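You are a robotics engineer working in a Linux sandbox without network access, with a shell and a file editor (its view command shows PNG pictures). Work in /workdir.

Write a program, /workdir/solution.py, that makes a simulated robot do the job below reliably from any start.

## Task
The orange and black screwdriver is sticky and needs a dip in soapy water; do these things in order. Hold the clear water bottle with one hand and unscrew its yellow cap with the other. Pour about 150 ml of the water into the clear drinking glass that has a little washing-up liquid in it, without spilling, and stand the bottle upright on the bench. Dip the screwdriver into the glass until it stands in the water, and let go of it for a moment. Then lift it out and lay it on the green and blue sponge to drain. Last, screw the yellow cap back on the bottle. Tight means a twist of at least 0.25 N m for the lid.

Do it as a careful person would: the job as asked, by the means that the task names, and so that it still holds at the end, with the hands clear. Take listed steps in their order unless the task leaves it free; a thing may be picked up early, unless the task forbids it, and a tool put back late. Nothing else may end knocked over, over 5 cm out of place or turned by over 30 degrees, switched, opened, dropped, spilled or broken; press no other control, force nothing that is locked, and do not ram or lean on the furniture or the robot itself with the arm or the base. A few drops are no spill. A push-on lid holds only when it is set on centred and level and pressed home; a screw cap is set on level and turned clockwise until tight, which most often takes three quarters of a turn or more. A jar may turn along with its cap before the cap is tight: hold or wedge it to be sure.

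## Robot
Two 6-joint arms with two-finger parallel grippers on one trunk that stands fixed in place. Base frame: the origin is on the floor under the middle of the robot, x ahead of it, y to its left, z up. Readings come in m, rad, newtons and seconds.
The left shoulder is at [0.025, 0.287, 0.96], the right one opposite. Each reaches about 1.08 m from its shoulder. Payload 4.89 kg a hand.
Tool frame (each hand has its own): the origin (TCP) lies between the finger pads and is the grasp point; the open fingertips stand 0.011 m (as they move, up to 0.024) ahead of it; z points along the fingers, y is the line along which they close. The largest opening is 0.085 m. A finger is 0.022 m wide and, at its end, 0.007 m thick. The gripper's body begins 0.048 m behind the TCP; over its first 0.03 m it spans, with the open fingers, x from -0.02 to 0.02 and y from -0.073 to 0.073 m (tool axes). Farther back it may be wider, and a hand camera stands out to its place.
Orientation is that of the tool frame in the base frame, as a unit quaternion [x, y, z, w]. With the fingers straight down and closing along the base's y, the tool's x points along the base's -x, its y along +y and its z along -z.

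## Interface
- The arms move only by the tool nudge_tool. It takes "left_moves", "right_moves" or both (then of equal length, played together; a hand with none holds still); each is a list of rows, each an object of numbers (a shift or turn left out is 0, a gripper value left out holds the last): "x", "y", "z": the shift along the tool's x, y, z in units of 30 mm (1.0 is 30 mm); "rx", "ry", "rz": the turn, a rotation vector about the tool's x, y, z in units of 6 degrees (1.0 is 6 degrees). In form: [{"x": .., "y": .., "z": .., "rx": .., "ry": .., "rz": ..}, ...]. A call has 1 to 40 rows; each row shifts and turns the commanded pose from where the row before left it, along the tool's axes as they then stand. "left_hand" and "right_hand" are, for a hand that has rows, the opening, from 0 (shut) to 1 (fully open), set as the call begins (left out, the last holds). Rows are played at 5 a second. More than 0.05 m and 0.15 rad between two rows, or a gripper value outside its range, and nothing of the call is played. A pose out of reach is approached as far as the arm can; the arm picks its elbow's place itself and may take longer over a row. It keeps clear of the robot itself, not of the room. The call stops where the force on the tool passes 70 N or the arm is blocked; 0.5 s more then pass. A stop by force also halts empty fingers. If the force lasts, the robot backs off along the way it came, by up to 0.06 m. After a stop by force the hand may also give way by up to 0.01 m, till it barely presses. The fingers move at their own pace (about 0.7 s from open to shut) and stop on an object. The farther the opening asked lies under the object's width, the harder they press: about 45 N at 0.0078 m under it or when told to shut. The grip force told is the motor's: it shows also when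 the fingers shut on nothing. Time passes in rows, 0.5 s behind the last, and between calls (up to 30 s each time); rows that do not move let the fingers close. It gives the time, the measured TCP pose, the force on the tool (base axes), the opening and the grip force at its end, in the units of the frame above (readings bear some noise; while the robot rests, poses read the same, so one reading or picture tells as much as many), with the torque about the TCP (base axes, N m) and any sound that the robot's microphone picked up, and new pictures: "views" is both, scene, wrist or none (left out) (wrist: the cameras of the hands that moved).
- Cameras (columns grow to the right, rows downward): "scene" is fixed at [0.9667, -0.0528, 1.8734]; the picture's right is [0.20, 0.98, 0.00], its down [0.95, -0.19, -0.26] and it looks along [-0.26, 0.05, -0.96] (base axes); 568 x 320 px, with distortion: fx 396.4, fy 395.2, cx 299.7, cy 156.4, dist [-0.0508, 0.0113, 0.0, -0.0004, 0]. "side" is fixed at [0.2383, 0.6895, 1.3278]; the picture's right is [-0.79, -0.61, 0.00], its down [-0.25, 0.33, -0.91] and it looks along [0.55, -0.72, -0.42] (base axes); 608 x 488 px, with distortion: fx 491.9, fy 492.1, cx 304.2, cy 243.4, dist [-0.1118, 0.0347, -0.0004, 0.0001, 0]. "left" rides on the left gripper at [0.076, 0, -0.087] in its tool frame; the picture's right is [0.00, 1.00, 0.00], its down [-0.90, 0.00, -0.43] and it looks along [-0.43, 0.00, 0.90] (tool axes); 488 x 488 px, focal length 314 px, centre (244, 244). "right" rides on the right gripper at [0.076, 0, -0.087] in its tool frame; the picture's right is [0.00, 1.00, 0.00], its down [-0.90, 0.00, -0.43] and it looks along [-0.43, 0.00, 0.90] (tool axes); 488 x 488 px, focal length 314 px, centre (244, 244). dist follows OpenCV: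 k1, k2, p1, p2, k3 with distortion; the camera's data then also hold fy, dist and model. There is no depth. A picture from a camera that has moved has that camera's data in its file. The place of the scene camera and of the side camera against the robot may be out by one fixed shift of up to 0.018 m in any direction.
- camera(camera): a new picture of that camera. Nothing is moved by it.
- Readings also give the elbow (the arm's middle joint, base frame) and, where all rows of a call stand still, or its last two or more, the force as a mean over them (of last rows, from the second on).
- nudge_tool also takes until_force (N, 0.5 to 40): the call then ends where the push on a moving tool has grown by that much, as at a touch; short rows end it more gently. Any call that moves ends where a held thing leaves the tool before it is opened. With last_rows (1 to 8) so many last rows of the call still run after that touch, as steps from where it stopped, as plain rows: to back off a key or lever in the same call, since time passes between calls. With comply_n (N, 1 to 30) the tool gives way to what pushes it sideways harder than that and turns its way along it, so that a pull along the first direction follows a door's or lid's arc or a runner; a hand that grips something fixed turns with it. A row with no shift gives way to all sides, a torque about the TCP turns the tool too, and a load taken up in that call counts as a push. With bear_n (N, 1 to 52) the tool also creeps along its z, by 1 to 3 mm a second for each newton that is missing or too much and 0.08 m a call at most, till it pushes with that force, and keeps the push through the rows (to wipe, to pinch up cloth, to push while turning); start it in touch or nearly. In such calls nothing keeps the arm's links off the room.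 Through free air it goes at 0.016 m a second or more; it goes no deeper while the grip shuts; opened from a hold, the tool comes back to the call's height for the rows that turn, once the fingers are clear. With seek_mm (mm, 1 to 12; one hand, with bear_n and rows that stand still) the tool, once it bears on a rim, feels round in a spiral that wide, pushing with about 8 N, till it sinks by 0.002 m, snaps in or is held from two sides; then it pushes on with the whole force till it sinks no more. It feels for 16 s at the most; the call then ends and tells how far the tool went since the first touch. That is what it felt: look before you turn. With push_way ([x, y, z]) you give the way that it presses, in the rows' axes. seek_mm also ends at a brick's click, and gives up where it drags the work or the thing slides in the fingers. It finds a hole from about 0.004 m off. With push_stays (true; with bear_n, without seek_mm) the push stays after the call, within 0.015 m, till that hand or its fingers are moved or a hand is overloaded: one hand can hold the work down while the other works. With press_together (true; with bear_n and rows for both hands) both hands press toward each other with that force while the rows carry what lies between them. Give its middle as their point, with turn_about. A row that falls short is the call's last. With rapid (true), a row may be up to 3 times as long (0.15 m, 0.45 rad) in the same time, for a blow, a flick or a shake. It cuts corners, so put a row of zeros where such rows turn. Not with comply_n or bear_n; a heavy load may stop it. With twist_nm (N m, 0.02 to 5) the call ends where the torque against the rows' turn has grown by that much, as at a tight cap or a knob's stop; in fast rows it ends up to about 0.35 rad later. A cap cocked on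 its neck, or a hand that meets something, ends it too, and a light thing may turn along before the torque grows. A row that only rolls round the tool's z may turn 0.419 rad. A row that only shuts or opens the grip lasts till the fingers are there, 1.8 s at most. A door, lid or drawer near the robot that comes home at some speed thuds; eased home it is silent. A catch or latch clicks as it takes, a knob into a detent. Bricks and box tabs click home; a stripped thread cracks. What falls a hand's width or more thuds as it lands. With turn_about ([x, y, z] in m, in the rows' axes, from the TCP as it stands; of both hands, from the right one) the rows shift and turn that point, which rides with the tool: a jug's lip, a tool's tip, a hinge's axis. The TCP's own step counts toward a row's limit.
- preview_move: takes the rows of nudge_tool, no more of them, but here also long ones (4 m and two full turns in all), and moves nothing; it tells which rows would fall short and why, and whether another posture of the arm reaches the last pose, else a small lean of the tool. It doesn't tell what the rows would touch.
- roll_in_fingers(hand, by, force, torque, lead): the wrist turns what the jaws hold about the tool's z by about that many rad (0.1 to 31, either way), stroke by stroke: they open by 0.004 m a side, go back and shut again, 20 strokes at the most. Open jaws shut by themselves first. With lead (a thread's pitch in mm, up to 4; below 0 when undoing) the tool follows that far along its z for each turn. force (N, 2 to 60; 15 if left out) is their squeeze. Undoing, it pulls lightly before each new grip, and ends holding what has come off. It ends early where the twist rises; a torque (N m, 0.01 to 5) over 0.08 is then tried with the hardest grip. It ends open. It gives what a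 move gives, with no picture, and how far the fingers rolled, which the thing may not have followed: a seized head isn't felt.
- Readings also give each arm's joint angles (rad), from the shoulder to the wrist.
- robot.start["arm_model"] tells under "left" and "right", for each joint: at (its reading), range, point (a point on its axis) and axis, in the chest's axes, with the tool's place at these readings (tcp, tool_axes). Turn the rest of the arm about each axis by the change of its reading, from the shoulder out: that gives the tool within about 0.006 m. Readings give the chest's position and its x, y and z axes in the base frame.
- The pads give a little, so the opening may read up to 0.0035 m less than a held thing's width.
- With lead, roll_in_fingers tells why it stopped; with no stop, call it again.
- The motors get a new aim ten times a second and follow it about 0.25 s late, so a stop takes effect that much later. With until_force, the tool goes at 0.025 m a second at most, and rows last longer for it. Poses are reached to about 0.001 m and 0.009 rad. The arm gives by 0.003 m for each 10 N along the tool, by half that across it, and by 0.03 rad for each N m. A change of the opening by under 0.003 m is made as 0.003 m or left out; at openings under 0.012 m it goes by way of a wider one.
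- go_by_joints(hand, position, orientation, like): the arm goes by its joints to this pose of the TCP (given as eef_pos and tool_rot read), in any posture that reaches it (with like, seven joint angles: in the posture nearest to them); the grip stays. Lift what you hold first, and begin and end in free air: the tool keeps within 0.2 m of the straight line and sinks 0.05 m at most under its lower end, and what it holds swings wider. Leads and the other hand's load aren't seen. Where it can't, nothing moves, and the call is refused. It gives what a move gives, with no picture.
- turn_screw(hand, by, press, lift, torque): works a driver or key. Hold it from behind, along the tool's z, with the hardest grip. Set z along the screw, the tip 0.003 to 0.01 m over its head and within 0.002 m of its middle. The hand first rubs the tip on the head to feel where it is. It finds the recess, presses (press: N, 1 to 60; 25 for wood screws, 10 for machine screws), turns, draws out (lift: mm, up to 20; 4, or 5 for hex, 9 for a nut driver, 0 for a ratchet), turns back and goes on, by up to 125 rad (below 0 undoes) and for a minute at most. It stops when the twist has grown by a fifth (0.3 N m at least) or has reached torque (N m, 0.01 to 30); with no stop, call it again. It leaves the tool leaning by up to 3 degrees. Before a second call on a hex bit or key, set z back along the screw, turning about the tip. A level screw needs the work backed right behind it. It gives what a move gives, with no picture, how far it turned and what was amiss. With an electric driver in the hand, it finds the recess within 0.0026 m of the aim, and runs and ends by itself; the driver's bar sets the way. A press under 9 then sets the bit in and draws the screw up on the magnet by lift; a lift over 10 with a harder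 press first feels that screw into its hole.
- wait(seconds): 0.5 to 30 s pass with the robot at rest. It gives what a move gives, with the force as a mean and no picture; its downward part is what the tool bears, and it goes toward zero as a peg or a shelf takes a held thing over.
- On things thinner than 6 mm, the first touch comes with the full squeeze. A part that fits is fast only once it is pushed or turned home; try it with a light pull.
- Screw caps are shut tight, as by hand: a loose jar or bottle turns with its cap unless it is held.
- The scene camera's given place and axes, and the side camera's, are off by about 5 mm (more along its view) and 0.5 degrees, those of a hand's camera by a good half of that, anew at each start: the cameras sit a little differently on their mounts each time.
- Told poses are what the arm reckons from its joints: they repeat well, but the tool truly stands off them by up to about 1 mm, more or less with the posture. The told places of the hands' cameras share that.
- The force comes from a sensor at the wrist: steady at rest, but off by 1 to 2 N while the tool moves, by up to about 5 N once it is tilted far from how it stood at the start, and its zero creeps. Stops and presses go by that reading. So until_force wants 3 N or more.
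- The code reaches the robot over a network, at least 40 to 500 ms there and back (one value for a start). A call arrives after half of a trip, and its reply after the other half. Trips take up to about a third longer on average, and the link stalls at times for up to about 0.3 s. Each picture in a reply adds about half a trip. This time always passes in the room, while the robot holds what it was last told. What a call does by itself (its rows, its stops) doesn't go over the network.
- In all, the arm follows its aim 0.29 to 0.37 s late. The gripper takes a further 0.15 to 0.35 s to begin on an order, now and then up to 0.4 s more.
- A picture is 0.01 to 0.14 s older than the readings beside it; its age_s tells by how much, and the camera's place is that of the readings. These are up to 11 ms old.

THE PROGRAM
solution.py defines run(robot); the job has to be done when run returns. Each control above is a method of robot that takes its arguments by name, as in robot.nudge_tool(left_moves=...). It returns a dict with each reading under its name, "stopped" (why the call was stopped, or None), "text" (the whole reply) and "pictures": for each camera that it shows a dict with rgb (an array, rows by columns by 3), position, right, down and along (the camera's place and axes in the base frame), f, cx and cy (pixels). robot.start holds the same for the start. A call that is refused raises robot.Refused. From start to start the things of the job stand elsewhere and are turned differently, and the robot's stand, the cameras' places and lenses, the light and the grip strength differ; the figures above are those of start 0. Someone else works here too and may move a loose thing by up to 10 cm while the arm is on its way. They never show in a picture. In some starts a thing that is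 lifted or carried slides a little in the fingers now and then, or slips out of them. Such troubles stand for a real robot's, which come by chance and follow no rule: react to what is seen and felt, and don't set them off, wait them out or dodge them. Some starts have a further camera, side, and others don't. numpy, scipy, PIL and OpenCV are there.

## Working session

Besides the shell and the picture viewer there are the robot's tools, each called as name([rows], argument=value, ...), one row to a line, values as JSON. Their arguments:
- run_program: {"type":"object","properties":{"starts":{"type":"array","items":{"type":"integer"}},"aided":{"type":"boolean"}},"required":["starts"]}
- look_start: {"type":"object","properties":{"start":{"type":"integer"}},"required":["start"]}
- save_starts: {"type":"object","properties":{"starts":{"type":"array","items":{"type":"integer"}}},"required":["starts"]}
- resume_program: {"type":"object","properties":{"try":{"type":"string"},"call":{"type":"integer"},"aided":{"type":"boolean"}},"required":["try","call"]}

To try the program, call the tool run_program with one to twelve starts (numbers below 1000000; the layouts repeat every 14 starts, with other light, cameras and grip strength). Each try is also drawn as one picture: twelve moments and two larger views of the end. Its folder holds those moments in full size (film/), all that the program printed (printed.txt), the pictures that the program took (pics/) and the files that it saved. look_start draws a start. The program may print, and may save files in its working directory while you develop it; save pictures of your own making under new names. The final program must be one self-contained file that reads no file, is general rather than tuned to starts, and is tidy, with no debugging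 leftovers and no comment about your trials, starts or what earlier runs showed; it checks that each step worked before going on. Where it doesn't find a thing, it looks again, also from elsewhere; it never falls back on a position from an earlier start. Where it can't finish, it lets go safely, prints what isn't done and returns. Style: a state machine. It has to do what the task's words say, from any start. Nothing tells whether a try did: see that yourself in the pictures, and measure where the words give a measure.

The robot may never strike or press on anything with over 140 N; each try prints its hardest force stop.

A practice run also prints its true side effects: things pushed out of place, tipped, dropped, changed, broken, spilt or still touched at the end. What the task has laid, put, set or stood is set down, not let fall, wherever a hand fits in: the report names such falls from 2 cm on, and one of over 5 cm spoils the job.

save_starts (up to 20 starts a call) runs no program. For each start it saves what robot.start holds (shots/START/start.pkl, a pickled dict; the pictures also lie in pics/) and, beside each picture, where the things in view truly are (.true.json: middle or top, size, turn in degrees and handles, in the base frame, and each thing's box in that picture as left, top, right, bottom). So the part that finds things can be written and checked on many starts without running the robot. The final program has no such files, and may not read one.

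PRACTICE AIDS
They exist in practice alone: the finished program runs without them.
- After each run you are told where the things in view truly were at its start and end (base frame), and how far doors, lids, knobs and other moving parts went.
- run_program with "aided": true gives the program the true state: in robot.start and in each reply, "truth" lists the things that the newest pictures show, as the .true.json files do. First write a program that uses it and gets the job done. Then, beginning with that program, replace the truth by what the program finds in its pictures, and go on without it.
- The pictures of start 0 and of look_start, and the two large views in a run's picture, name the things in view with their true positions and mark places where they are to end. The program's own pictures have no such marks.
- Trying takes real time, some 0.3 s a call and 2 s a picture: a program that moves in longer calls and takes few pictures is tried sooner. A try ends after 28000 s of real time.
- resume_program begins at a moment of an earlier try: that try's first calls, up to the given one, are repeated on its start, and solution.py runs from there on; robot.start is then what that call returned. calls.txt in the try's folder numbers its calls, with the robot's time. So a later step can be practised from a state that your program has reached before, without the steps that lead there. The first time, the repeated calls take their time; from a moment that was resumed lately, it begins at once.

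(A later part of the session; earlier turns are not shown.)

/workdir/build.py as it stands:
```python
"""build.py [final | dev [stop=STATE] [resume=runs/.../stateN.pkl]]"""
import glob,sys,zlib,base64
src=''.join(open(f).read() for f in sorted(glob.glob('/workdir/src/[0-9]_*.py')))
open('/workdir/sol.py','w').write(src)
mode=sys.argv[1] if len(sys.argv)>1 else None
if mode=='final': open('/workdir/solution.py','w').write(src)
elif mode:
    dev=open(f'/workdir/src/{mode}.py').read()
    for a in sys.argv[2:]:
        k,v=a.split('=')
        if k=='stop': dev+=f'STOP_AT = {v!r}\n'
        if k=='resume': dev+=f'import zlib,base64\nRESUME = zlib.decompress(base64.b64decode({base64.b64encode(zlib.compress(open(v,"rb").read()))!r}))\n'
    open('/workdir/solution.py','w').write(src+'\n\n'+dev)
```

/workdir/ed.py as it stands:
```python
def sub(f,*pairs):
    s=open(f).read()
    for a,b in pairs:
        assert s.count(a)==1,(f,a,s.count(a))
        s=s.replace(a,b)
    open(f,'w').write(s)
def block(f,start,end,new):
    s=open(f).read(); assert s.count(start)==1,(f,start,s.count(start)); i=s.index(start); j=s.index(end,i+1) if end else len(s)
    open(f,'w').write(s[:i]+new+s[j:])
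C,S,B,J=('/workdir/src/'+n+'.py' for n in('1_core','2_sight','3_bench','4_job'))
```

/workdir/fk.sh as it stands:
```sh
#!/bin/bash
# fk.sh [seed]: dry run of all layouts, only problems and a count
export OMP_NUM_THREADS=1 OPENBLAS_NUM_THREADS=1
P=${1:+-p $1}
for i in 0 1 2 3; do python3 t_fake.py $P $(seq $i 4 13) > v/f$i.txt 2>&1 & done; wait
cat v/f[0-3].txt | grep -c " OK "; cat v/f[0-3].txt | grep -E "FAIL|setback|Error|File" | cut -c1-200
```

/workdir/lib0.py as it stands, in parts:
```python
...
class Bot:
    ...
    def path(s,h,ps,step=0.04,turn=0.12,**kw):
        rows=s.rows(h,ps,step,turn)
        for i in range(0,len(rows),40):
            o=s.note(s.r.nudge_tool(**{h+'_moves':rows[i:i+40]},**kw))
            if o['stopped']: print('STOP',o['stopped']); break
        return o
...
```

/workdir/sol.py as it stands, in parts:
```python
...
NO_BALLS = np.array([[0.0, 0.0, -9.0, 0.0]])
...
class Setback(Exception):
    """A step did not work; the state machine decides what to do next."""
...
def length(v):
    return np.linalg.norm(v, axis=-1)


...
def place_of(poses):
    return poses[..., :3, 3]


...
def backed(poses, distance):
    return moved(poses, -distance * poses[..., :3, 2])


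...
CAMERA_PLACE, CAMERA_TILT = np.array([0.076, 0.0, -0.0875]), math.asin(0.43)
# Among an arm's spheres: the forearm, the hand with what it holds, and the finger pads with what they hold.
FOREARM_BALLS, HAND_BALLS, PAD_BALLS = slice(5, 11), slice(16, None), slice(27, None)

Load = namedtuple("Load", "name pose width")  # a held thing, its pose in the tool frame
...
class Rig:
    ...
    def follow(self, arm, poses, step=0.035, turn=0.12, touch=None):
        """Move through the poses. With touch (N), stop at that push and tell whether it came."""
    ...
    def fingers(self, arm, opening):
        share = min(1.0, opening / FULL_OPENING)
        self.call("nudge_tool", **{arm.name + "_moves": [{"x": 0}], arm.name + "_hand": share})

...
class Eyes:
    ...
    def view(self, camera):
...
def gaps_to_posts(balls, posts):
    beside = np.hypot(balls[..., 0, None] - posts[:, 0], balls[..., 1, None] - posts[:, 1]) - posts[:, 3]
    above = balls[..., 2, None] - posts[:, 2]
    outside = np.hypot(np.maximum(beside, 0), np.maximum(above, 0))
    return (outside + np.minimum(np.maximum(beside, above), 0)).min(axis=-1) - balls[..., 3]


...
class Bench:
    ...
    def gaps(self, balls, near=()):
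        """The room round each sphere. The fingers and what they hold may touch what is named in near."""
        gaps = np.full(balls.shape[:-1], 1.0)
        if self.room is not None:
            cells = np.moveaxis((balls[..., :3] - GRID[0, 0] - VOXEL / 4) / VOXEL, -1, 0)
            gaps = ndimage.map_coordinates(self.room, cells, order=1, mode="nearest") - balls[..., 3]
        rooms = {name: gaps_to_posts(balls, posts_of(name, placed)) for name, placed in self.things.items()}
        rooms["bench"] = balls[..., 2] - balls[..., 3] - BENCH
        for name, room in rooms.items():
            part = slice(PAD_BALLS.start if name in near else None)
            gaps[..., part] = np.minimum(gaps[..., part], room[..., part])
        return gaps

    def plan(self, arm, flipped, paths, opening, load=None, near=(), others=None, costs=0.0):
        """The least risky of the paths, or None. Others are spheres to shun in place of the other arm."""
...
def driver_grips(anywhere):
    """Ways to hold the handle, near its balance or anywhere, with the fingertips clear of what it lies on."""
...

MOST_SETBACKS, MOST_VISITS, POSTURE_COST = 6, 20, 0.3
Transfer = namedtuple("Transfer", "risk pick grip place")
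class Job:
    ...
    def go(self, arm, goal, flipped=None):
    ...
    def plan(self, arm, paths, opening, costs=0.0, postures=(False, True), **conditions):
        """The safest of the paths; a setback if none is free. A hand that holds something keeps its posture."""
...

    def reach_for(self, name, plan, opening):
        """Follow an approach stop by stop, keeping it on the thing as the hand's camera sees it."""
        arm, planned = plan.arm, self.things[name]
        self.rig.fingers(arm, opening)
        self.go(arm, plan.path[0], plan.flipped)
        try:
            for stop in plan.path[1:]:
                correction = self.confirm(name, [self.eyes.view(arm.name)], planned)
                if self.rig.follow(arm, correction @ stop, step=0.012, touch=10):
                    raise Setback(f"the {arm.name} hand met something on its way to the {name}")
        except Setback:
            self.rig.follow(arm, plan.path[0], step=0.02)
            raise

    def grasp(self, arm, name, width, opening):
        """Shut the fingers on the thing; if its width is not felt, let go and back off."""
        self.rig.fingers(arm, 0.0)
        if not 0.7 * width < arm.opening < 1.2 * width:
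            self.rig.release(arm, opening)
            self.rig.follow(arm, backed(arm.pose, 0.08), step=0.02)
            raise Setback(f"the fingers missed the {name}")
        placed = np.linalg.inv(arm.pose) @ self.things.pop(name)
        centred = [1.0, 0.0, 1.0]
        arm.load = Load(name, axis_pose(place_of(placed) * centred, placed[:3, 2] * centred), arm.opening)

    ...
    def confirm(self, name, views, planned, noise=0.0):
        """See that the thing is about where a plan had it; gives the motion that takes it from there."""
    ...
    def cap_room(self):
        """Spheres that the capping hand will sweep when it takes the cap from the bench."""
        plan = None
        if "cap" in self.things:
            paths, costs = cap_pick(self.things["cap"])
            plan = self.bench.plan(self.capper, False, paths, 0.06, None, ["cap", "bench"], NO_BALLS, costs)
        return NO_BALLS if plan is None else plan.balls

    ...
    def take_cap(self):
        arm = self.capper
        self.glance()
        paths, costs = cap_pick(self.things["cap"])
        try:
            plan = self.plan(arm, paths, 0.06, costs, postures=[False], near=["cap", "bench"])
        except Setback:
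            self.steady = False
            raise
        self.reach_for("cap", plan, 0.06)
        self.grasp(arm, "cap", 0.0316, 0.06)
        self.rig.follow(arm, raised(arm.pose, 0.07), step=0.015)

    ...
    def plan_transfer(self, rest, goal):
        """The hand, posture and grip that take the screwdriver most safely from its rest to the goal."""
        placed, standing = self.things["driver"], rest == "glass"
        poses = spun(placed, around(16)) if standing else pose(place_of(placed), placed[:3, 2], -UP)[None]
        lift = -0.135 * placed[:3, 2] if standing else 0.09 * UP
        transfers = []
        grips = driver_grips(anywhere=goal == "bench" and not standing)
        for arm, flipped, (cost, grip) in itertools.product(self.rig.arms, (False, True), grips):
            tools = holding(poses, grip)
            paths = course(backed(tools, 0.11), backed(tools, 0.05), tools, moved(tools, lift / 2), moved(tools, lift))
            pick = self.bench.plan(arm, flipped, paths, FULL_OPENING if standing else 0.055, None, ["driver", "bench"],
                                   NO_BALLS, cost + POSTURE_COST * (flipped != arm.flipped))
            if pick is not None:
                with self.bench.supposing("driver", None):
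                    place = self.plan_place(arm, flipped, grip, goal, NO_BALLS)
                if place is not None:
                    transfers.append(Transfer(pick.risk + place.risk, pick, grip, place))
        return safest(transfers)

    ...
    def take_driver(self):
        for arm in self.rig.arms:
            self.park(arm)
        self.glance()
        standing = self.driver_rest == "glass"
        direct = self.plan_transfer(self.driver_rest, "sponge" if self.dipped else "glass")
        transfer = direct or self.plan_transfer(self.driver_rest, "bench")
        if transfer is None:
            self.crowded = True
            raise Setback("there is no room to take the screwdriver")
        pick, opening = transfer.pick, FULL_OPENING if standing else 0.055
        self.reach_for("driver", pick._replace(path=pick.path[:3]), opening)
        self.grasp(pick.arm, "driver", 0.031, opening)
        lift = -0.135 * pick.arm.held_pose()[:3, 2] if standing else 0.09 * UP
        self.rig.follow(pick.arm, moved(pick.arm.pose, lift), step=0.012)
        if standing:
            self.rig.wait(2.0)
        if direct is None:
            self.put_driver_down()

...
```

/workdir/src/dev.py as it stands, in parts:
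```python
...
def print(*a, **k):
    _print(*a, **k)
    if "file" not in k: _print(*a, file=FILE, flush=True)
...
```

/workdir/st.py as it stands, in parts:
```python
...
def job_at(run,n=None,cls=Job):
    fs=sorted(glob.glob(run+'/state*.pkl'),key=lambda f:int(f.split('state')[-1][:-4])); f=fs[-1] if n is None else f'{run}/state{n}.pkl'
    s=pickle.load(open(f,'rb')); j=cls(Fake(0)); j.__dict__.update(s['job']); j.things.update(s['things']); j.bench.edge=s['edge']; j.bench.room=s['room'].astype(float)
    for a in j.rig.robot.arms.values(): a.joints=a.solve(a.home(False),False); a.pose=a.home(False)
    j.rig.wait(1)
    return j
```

View /workdir/v/a.png

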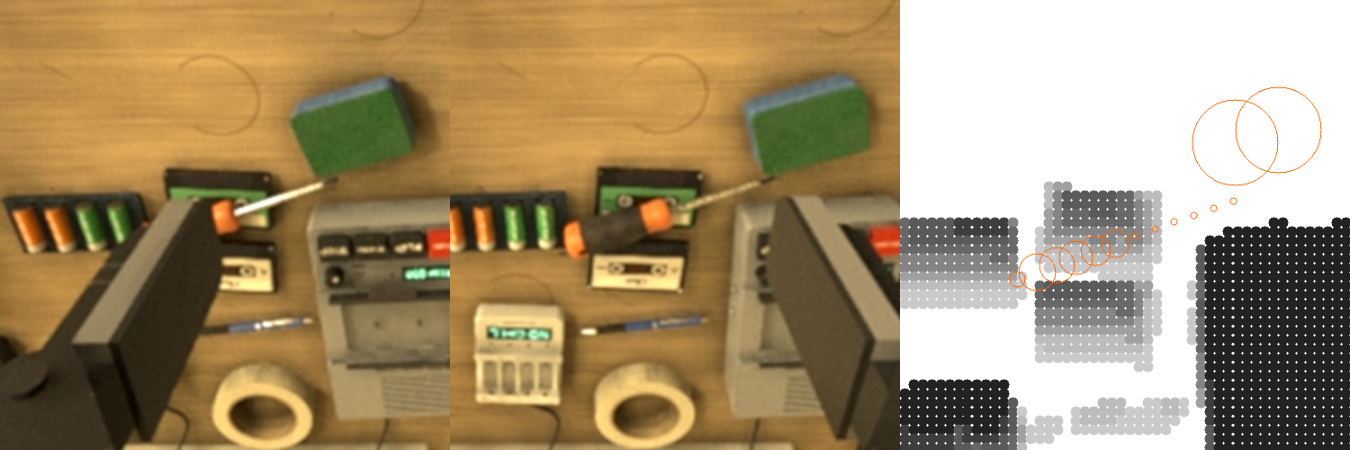

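```bash
cd /workdir && cat > v/e4.py <<'E'
import sys; sys.path.insert(0,'/workdir')
from ed import *
sub(C,('''# Among an arm's spheres: the forearm, the hand with what it holds, and the finger pads with what they hold.
FOREARM_BALLS, HAND_BALLS, PAD_BALLS = slice(5, 11), slice(16, None), slice(27, None)
''','''# Among an arm's spheres: the forearm; then the hand, its fingers and their pads, each with what they hold.
FOREARM_BALLS, HAND_BALLS, FINGER_BALLS, PAD_BALLS = slice(5, 11), slice(16, None), slice(21, None), slice(27, None)
'''))
sub(B,('''        rooms = {name: gaps_to_posts(balls, posts_of''','''        if "clutter" in near:  # the chart overstates low things, so the fingers may feel their way among them
            gaps[..., FINGER_BALLS] = np.maximum(gaps[..., FINGER_BALLS], -0.003)
        rooms = {name: gaps_to_posts(balls, posts_of'''))
block(J,'    def reach_for(self','    def grasp(self','''    def reach_for(self, name, plan, opening, slack=0.0):
        """Follow an approach stop by stop, keeping it on the thing as the hand's camera sees it.

        The fingertips may come down on something low, within slack of the end; the hand then stays just over it.
        """
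        arm, planned = plan.arm, self.things[name]
        self.rig.fingers(arm, opening)
        self.go(arm, plan.path[0], plan.flipped)
        try:
            for stop in plan.path[1:]:
                correction = self.confirm(name, [self.eyes.view(arm.name)], planned)
                if self.rig.follow(arm, correction @ stop, step=0.012, touch=7):
                    if length(place_of(correction @ plan.path[-1] - arm.pose)) >= slack:
                        raise Setback(f"the {arm.name} hand met something on its way to the {name}")
                    self.rig.follow(arm, backed(arm.pose, 0.004))
        except Setback:
            self.rig.follow(arm, plan.path[0], step=0.02)
            raise

''')
sub(J,('''            plan = self.bench.plan(self.capper, False, paths, 0.06, None, ["cap", "bench"], NO_BALLS, costs)''',
'''            plan = self.bench.plan(self.capper, False, paths, 0.06, None, ["cap", "bench", "clutter"], NO_BALLS, costs)'''),
('postures=[False], near=["cap", "bench"])','postures=[False], near=["cap", "bench", "clutter"])'),
('self.reach_for("cap", plan, 0.06)','self.reach_for("cap", plan, 0.06, LOW_CLUTTER)'),
('''        grips = driver_grips(anywhere=goal == "bench" and not standing)
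        for arm, flipped, (cost, grip) in itertools.product(self.rig.arms, (False, True), grips):
''','''        fetching = goal == "bench" and not standing
        near = ["driver", "bench", "clutter"] if fetching else ["driver", "bench"]
        for arm, flipped, (cost, grip) in itertools.product(self.rig.arms, (False, True), driver_grips(fetching)):
'''),
('''FULL_OPENING if standing else 0.055, None, ["driver", "bench"],
                                   NO_BALLS, cost +''','''FULL_OPENING if standing else 0.055, None, near, NO_BALLS,
                                   cost +'''),
('pick._replace(path=pick.path[:3]), opening)','pick._replace(path=pick.path[:3]), opening, 0.0 if standing else LOW_CLUTTER)'),
('MOST_SETBACKS, MOST_VISITS, POSTURE_COST = 6, 20, 0.3','MOST_SETBACKS, MOST_VISITS, POSTURE_COST, LOW_CLUTTER = 6, 20, 0.3, 0.028'))
E
python3 v/e4.py; python3 build.py; cat st.py; ls runs/025_start140/state*; awk 'length>120' sol.py
```

```text
"""job_at(run,n): a Job on the kinematic fake robot with the beliefs of runs/X/stateN.pkl"""
from t_fake import *
def job_at(run,n=None,cls=Job):
    fs=sorted(glob.glob(run+'/state*.pkl'),key=lambda f:int(f.split('state')[-1][:-4])); f=fs[-1] if n is None else f'{run}/state{n}.pkl'
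    s=pickle.load(open(f,'rb')); j=cls(Fake(0)); j.__dict__.update(s['job']); j.things.update(s['things']); j.bench.edge=s['edge']; j.bench.room=s['room'].astype(float)
    for a in j.rig.robot.arms.values(): a.joints=a.solve(a.home(False),False); a.pose=a.home(False)
    j.rig.wait(1)
    return j
runs/025_start140/state13.pkl
runs/025_start140/state134.pkl
runs/025_start140/state146.pkl
runs/025_start140/state155.pkl
runs/025_start140/state169.pkl
runs/025_start140/state182.pkl
runs/025_start140/state183.pkl
runs/025_start140/state197.pkl
runs/025_start140/state198.pkl
runs/025_start140/state207.pkl
runs/025_start140/state218.pkl
runs/025_start140/state219.pkl
runs/025_start140/state22.pkl
runs/025_start140/state227.pkl
runs/025_start140/state238.pkl
runs/025_start140/state239.pkl
runs/025_start140/state247.pkl
runs/025_start140/state258.pkl
runs/025_start140/state259.pkl
runs/025_start140/state267.pkl
runs/025_start140/state278.pkl
runs/025_start140/state279.pkl
runs/025_start140/state287.pkl
runs/025_start140/state298.pkl
runs/025_start140/state299.pkl
runs/025_start140/state30.pkl
runs/025_start140/state307.pkl
runs/025_start140/state318.pkl
runs/025_start140/state38.pkl
runs/025_start140/state46.pkl
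```

```bash
cd /workdir && python3 - <<'E'
from st import *
j=job_at('runs/025_start140',197); t0=time.time()
print(j.plan_transfer('bench','sponge'))
t=j.plan_transfer('bench','bench'); print(time.time()-t0)
print(t.risk,t.pick.arm.name,t.pick.flipped,t.pick.risk,np.linalg.inv(t.grip).round(3),t.pick.path[2].round(3),place_of(t.place.path[2]))
E
python3 build.py dev resume=runs/025_start140/state197.pkl; sed -n 195,200p runs/025_start140/calls.txt | cut -c1-150
```

```text
None
1.0009734630584717
13.561134656788848 left False 13.506069887973235 [[-0.423  0.     0.906 -0.012]
 [ 0.     1.     0.     0.   ]
 [-0.906 -0.    -0.423  0.096]
 [ 0.     0.     0.     1.   ]] [[ 0.303 -0.94   0.158  0.945]
 [-0.833 -0.342 -0.435  0.245]
 [ 0.463  0.    -0.886  0.775]
 [ 0.     0.     0.     1.   ]] [0.704 0.457 0.775]
195 404.1 s camera
196 407.4 s nudge_tool
197 407.5 s camera
198 408.0 s camera
199 408.3 s camera
200 409.4 s nudge_tool
```

resume_program(try="runs/025_start140", call=197, aided=true)

```text
start 140: the program ran to its end; ended at 592 s after 75 calls; force stops 0; side effects: none; picture: runs/026_start140/film.png
truly, at the start (base frame, m): water bottle middle [0.816, 0.039, 0.856], turned 134.0 degrees; drinking glass middle [0.871, -0.215, 0.805], turned -4.0 degrees; repair bench top top [1.01, -0.07, 0.75], turned 0.0 degrees; cross screwdriver middle [0.737, -0.384, 0.765], turned 3.0 degrees; sponge middle [0.849, 0.367, 0.766]; lid middle [0.816, 0.039, 0.96], turned 134.0 degrees
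truly, at the end (base frame, m): water bottle middle [0.689, -0.2, 0.856], turned 105.0 degrees; drinking glass middle [0.871, -0.215, 0.805], turned -4.0 degrees; repair bench top top [1.01, -0.07, 0.75], turned 0.0 degrees; cross screwdriver middle [0.846, 0.397, 0.788], turned 90.0 degrees; sponge middle [0.847, 0.365, 0.766]; lid middle [0.689, -0.2, 0.96], turned -7.0 degrees
truly, parts that move: tape stop key slides from 0 (shut) to 4 (open) mm: -0 at the start, -0 to -0 on the way, -0 at the end; pedal footswitch slides from 0 (shut) to 3 (open) mm: -0 at the start, -0 to -0 on the way, -0 at the end; dock copy key slides from 0 (shut) to 3 (open) mm: -0 at the start, -0 to -0 on the way, -0 at the end; tape rewind key slides from 0 (shut) to 4 (open) mm: -0 at the start, -0 to -0 on the way, -0 at the end; tape volume knob turns from 0 (shut) to 270 (open) degrees: 0 at the start, 0 to 0 on the way, 0 at the end; tape play key slides from 0 (shut) to 4 (open) mm: -0 at the start, -0 to -0 on the way, -0 at the end; tape record key slides from 0 (shut) to 4 (open) mm: -0 at the start, -0 to -0 on the way, -0 at the end; tape recorder lid turns from 0 (shut) to 100 (open) degrees: -0 at the start, -0 to -0 on the way, -0 at the end
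TAKE_DRIVER
TAKE_DRIVER
DRAIN
HOLD_BOTTLE
STEADY_BOTTLE
TAKE_CAP
SCREW_ON
CLEAR_HANDS
Done, with about 146 ml poured.
```

```bash
cd /workdir; awk '/^HOLD_BOTTLE/{exit} 1' runs/026_start140/log.txt | grep -v "locate q" | cut -c1-190
```

```text
TAKE_DRIVER
   view 0 scene OFF driver [ 8. -1. -4.] tilt 157 vs 87
   #199 t=410.3 nudge_tool left {'left_moves': 1, 'left_hand': 0.6470588235294117} [0.5198 0.4407 1.17  ] F [-0.3 -0.2  0. ] w 0.0552 
   #200 t=415.1 nudge_tool left {'left_moves': 20} [0.9272 0.2926 0.8712] F [-0.4  1.   1.5] w 0.0552 
   view 1 left OFF driver [ 8. -1. -4.] tilt 157 vs 87
   spot driver [0.9699 0.1494 0.7673] moved [-8.3 -5.2  0. ] err [ 2.4 -5.  -4.3] tilt 157
   #202 t=418.5 nudge_tool left {'left_moves': 5, 'until_force': 7} [0.9314 0.2625 0.8197] F [-0.4  0.9  1.4] w 0.0552 
   view 2 left
   spot driver [0.9697 0.1501 0.7673] moved [-0.2  0.7  0. ] err [ 2.5 -4.2 -4.3] tilt 157
   #204 t=421.7 nudge_tool left {'left_moves': 5, 'until_force': 7} [0.9393 0.2437 0.7811] F [-0.4  0.4  2.3] w 0.0552 stopped in row 5 (left hand): the force on the tool changed by as much 
   #205 t=422.7 nudge_tool left {'left_moves': 1} [0.9378 0.2463 0.784 ] F [-0.7  0.9  0.8] w 0.0552 
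   #206 t=424.2 nudge_tool left {'left_moves': 1, 'left_hand': 0.0} [0.9381 0.246  0.785 ] F [-1.3  0.7  3.7] w 0.0273 
   #207 t=427.0 nudge_tool left {'left_moves': 10} [0.9378 0.2453 0.8734] F [-0.9  0.6 -0.2] w 0.0273 
   #208 t=432.5 nudge_tool left {'left_moves': 23} [ 0.837  -0.0114  0.895 ] F [-0.5  1.9  0.4] w 0.0273 
   #209 t=435.1 nudge_tool left {'left_moves': 9} [ 0.7672 -0.0107  0.8207] F [-0.2  1.4  0.5] w 0.0273 
   #210 t=436.6 nudge_tool left {'left_moves': 4, 'until_force': 4.0} [ 0.7673 -0.0108  0.8045] F [-0.6  1.4  0.6] w 0.0273 
   #211 t=440.7 nudge_tool left {'left_moves': 23, 'until_force': 3.0} [ 0.7675 -0.0108  0.7762] F [-0.4  1.5  1.8] w 0.0273 stopped in row 17 (left hand): the force on the tool changed by a
   #212 t=442.1 nudge_tool left {'left_moves': 1, 'left_hand': 0.6470588235294117} [ 0.7675 -0.0108  0.7762] F [-0.3  1.6  1.2] w 0.0552 
   #213 t=444.6 nudge_tool left {'left_moves': 9} [0.7675 0.0266 0.8466] F [-0.9  1.1  0.8] w 0.0552 
   view 3 left
   spot driver [ 0.7688 -0.1095  0.7672] moved [1.8 2.5 0. ] err [ 1.8 -0.6  4.7] tilt 157
 after TAKE_DRIVER #214 cpu 3 {'glass': [0.871, -0.217], 'sponge': [0.851, 0.367], 'cap': [0.805, -0.521], 'bottle': [0.687, -0.2], 'driver': [0.769, -0.109]}
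TAKE_DRIVER
   #215 t=449.4 nudge_tool left {'left_moves': 19} [0.5208 0.4421 1.1678] F [-0.3  0.6  0.2] w 0.0552 
   view 4 scene
   #217 t=450.7 nudge_tool left {'left_moves': 1, 'left_hand': 0.6470588235294117} [0.5209 0.442  1.1678] F [0.1 0.4 0.1] w 0.0552 
   #218 t=455.8 nudge_tool left {'left_moves': 20} [ 0.7682 -0.0524  0.8855] F [-0.2  1.1  0.7] w 0.0552 
   view 5 left
   spot driver [ 0.7676 -0.1118  0.7673] moved [-1.2 -2.4  0.1] err [ 1.1 -2.9  4.7] tilt 157
   #220 t=459.2 nudge_tool left {'left_moves': 6, 'until_force': 7} [ 0.7674 -0.0562  0.8251] F [-0.1  0.7  1.5] w 0.0552 
   view 6 left
   spot driver [ 0.7679 -0.112   0.7673] moved [ 0.3 -0.2  0. ] err [ 1.1 -3.1  4.7] tilt 157
   #222 t=462.1 nudge_tool left {'left_moves': 5, 'until_force': 7} [ 0.7673 -0.0602  0.7744] F [-0.4  0.4  0.8] w 0.0552 
   #223 t=463.7 nudge_tool left {'left_moves': 1, 'left_hand': 0.0} [ 0.7673 -0.0603  0.7743] F [-0.2  0.2  1.2] w 0.0335 
   #224 t=466.4 nudge_tool left {'left_moves': 10} [ 0.767  -0.0603  0.8637] F [ 0.   0.7 -0.3] w 0.0335 
 after TAKE_DRIVER #224 cpu 3 {'glass': [0.871, -0.217], 'sponge': [0.851, 0.367], 'cap': [0.805, -0.521], 'bottle': [0.687, -0.2]}
DRAIN
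   #225 t=471.9 nudge_tool left {'left_moves': 23} [0.7813 0.3464 0.9179] F [-0.5  0.2 -0.4] w 0.0335 
   view 7 left OFF held driver [ 1. -3.  5.] tilt 156 vs 87
   inspect driver True moved [-0.   0.7 -0.6] deg 1.2 before err [ 1.2 -3.4  5.3] tilt 156 after err [ 1.2 -2.7  6.8] tilt 156
   view 8 left OFF held driver [ 1. -3.  7.] tilt 156 vs 89
   spot sponge [0.8466 0.3653 0.75  ] moved [-4.4 -2.2  0. ] err [-1.4  0.3  0. ] tilt None
   #228 t=474.8 nudge_tool left {'left_moves': 9} [0.847  0.3447 0.8406] F [-0.6  0.2  0.4] w 0.0335 
   #229 t=476.2 nudge_tool left {'left_moves': 3, 'until_force': 4.0} [0.8478 0.3445 0.8258] F [-0.2  0.5  0.1] w 0.0335 
   #230 t=479.4 nudge_tool left {'left_moves': 23, 'until_force': 3.0} [0.8479 0.3443 0.8056] F [-0.4  0.   1.8] w 0.0335 stopped in row 13 (left hand): the force on the tool changed by as m
   #231 t=480.8 nudge_tool left {'left_moves': 1, 'left_hand': 0.6470588235294117} [0.8479 0.3444 0.8056] F [-0.3 -0.1  0.7] w 0.0552 
   #232 t=483.3 nudge_tool left {'left_moves': 9} [0.8476 0.3499 0.8848] F [-0.7  0.6 -0.2] w 0.0552 
   view 9 left
   spot driver [0.8464 0.2924 0.7993] moved [-2.  -1.   0.1] err [ 0.4 -2.7  6.7] tilt 161
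   #234 t=488.4 nudge_tool left {'left_moves': 20} [0.5206 0.439  1.1709] F [-0.5  0.3  0.4] w 0.0552 
 after DRAIN #234 cpu 4 {'glass': [0.871, -0.217], 'sponge': [0.847, 0.365], 'cap': [0.805, -0.521], 'bottle': [0.687, -0.2], 'driver': [0.846, 0.292]}
```

View /workdir/runs/026_start140/film.png

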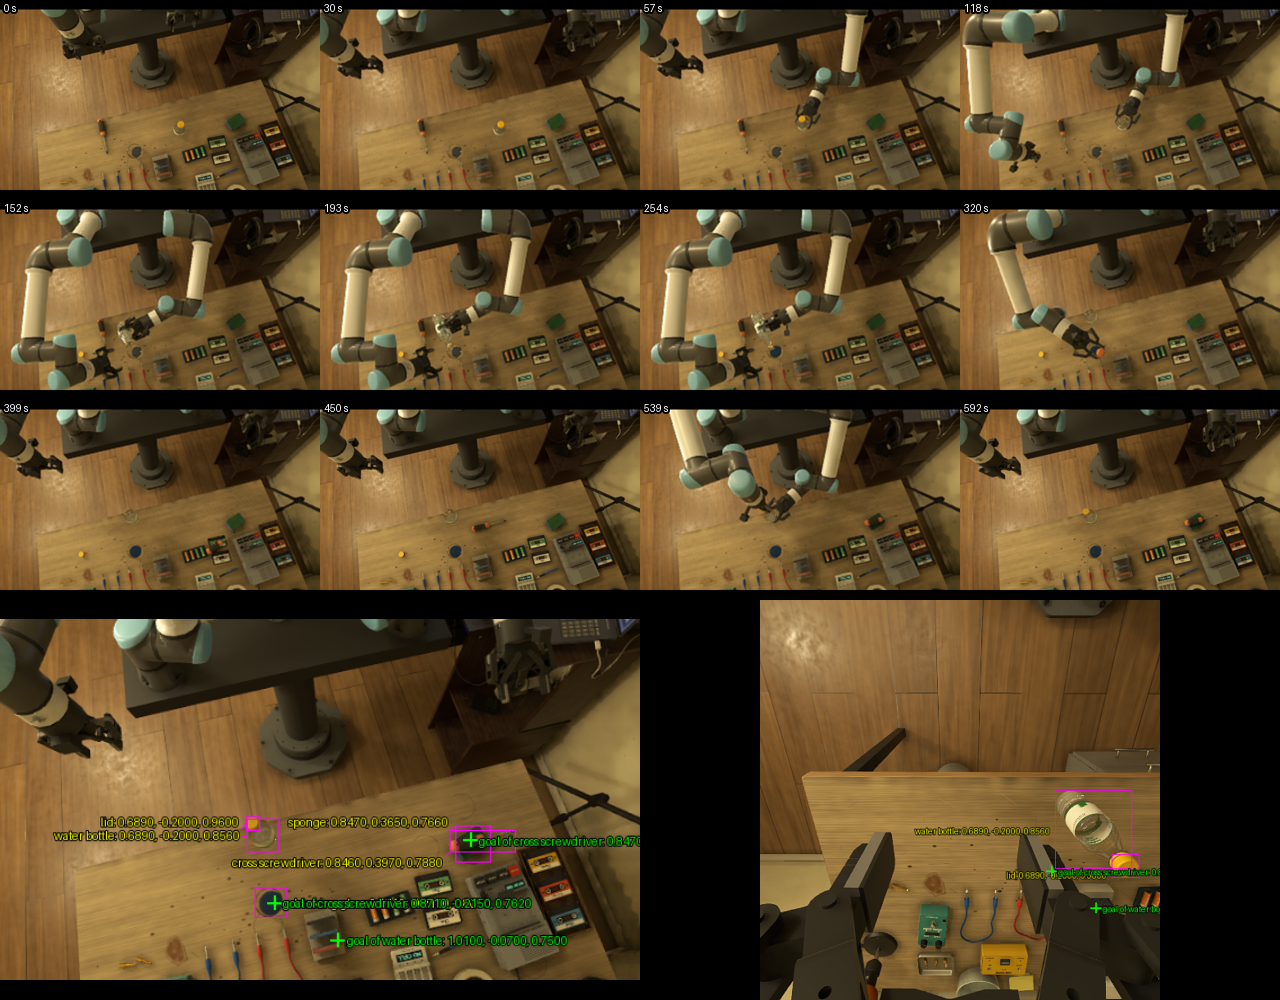

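```bash
cd /workdir
python3 build.py dev; ./fk.sh
```

```text
14
```

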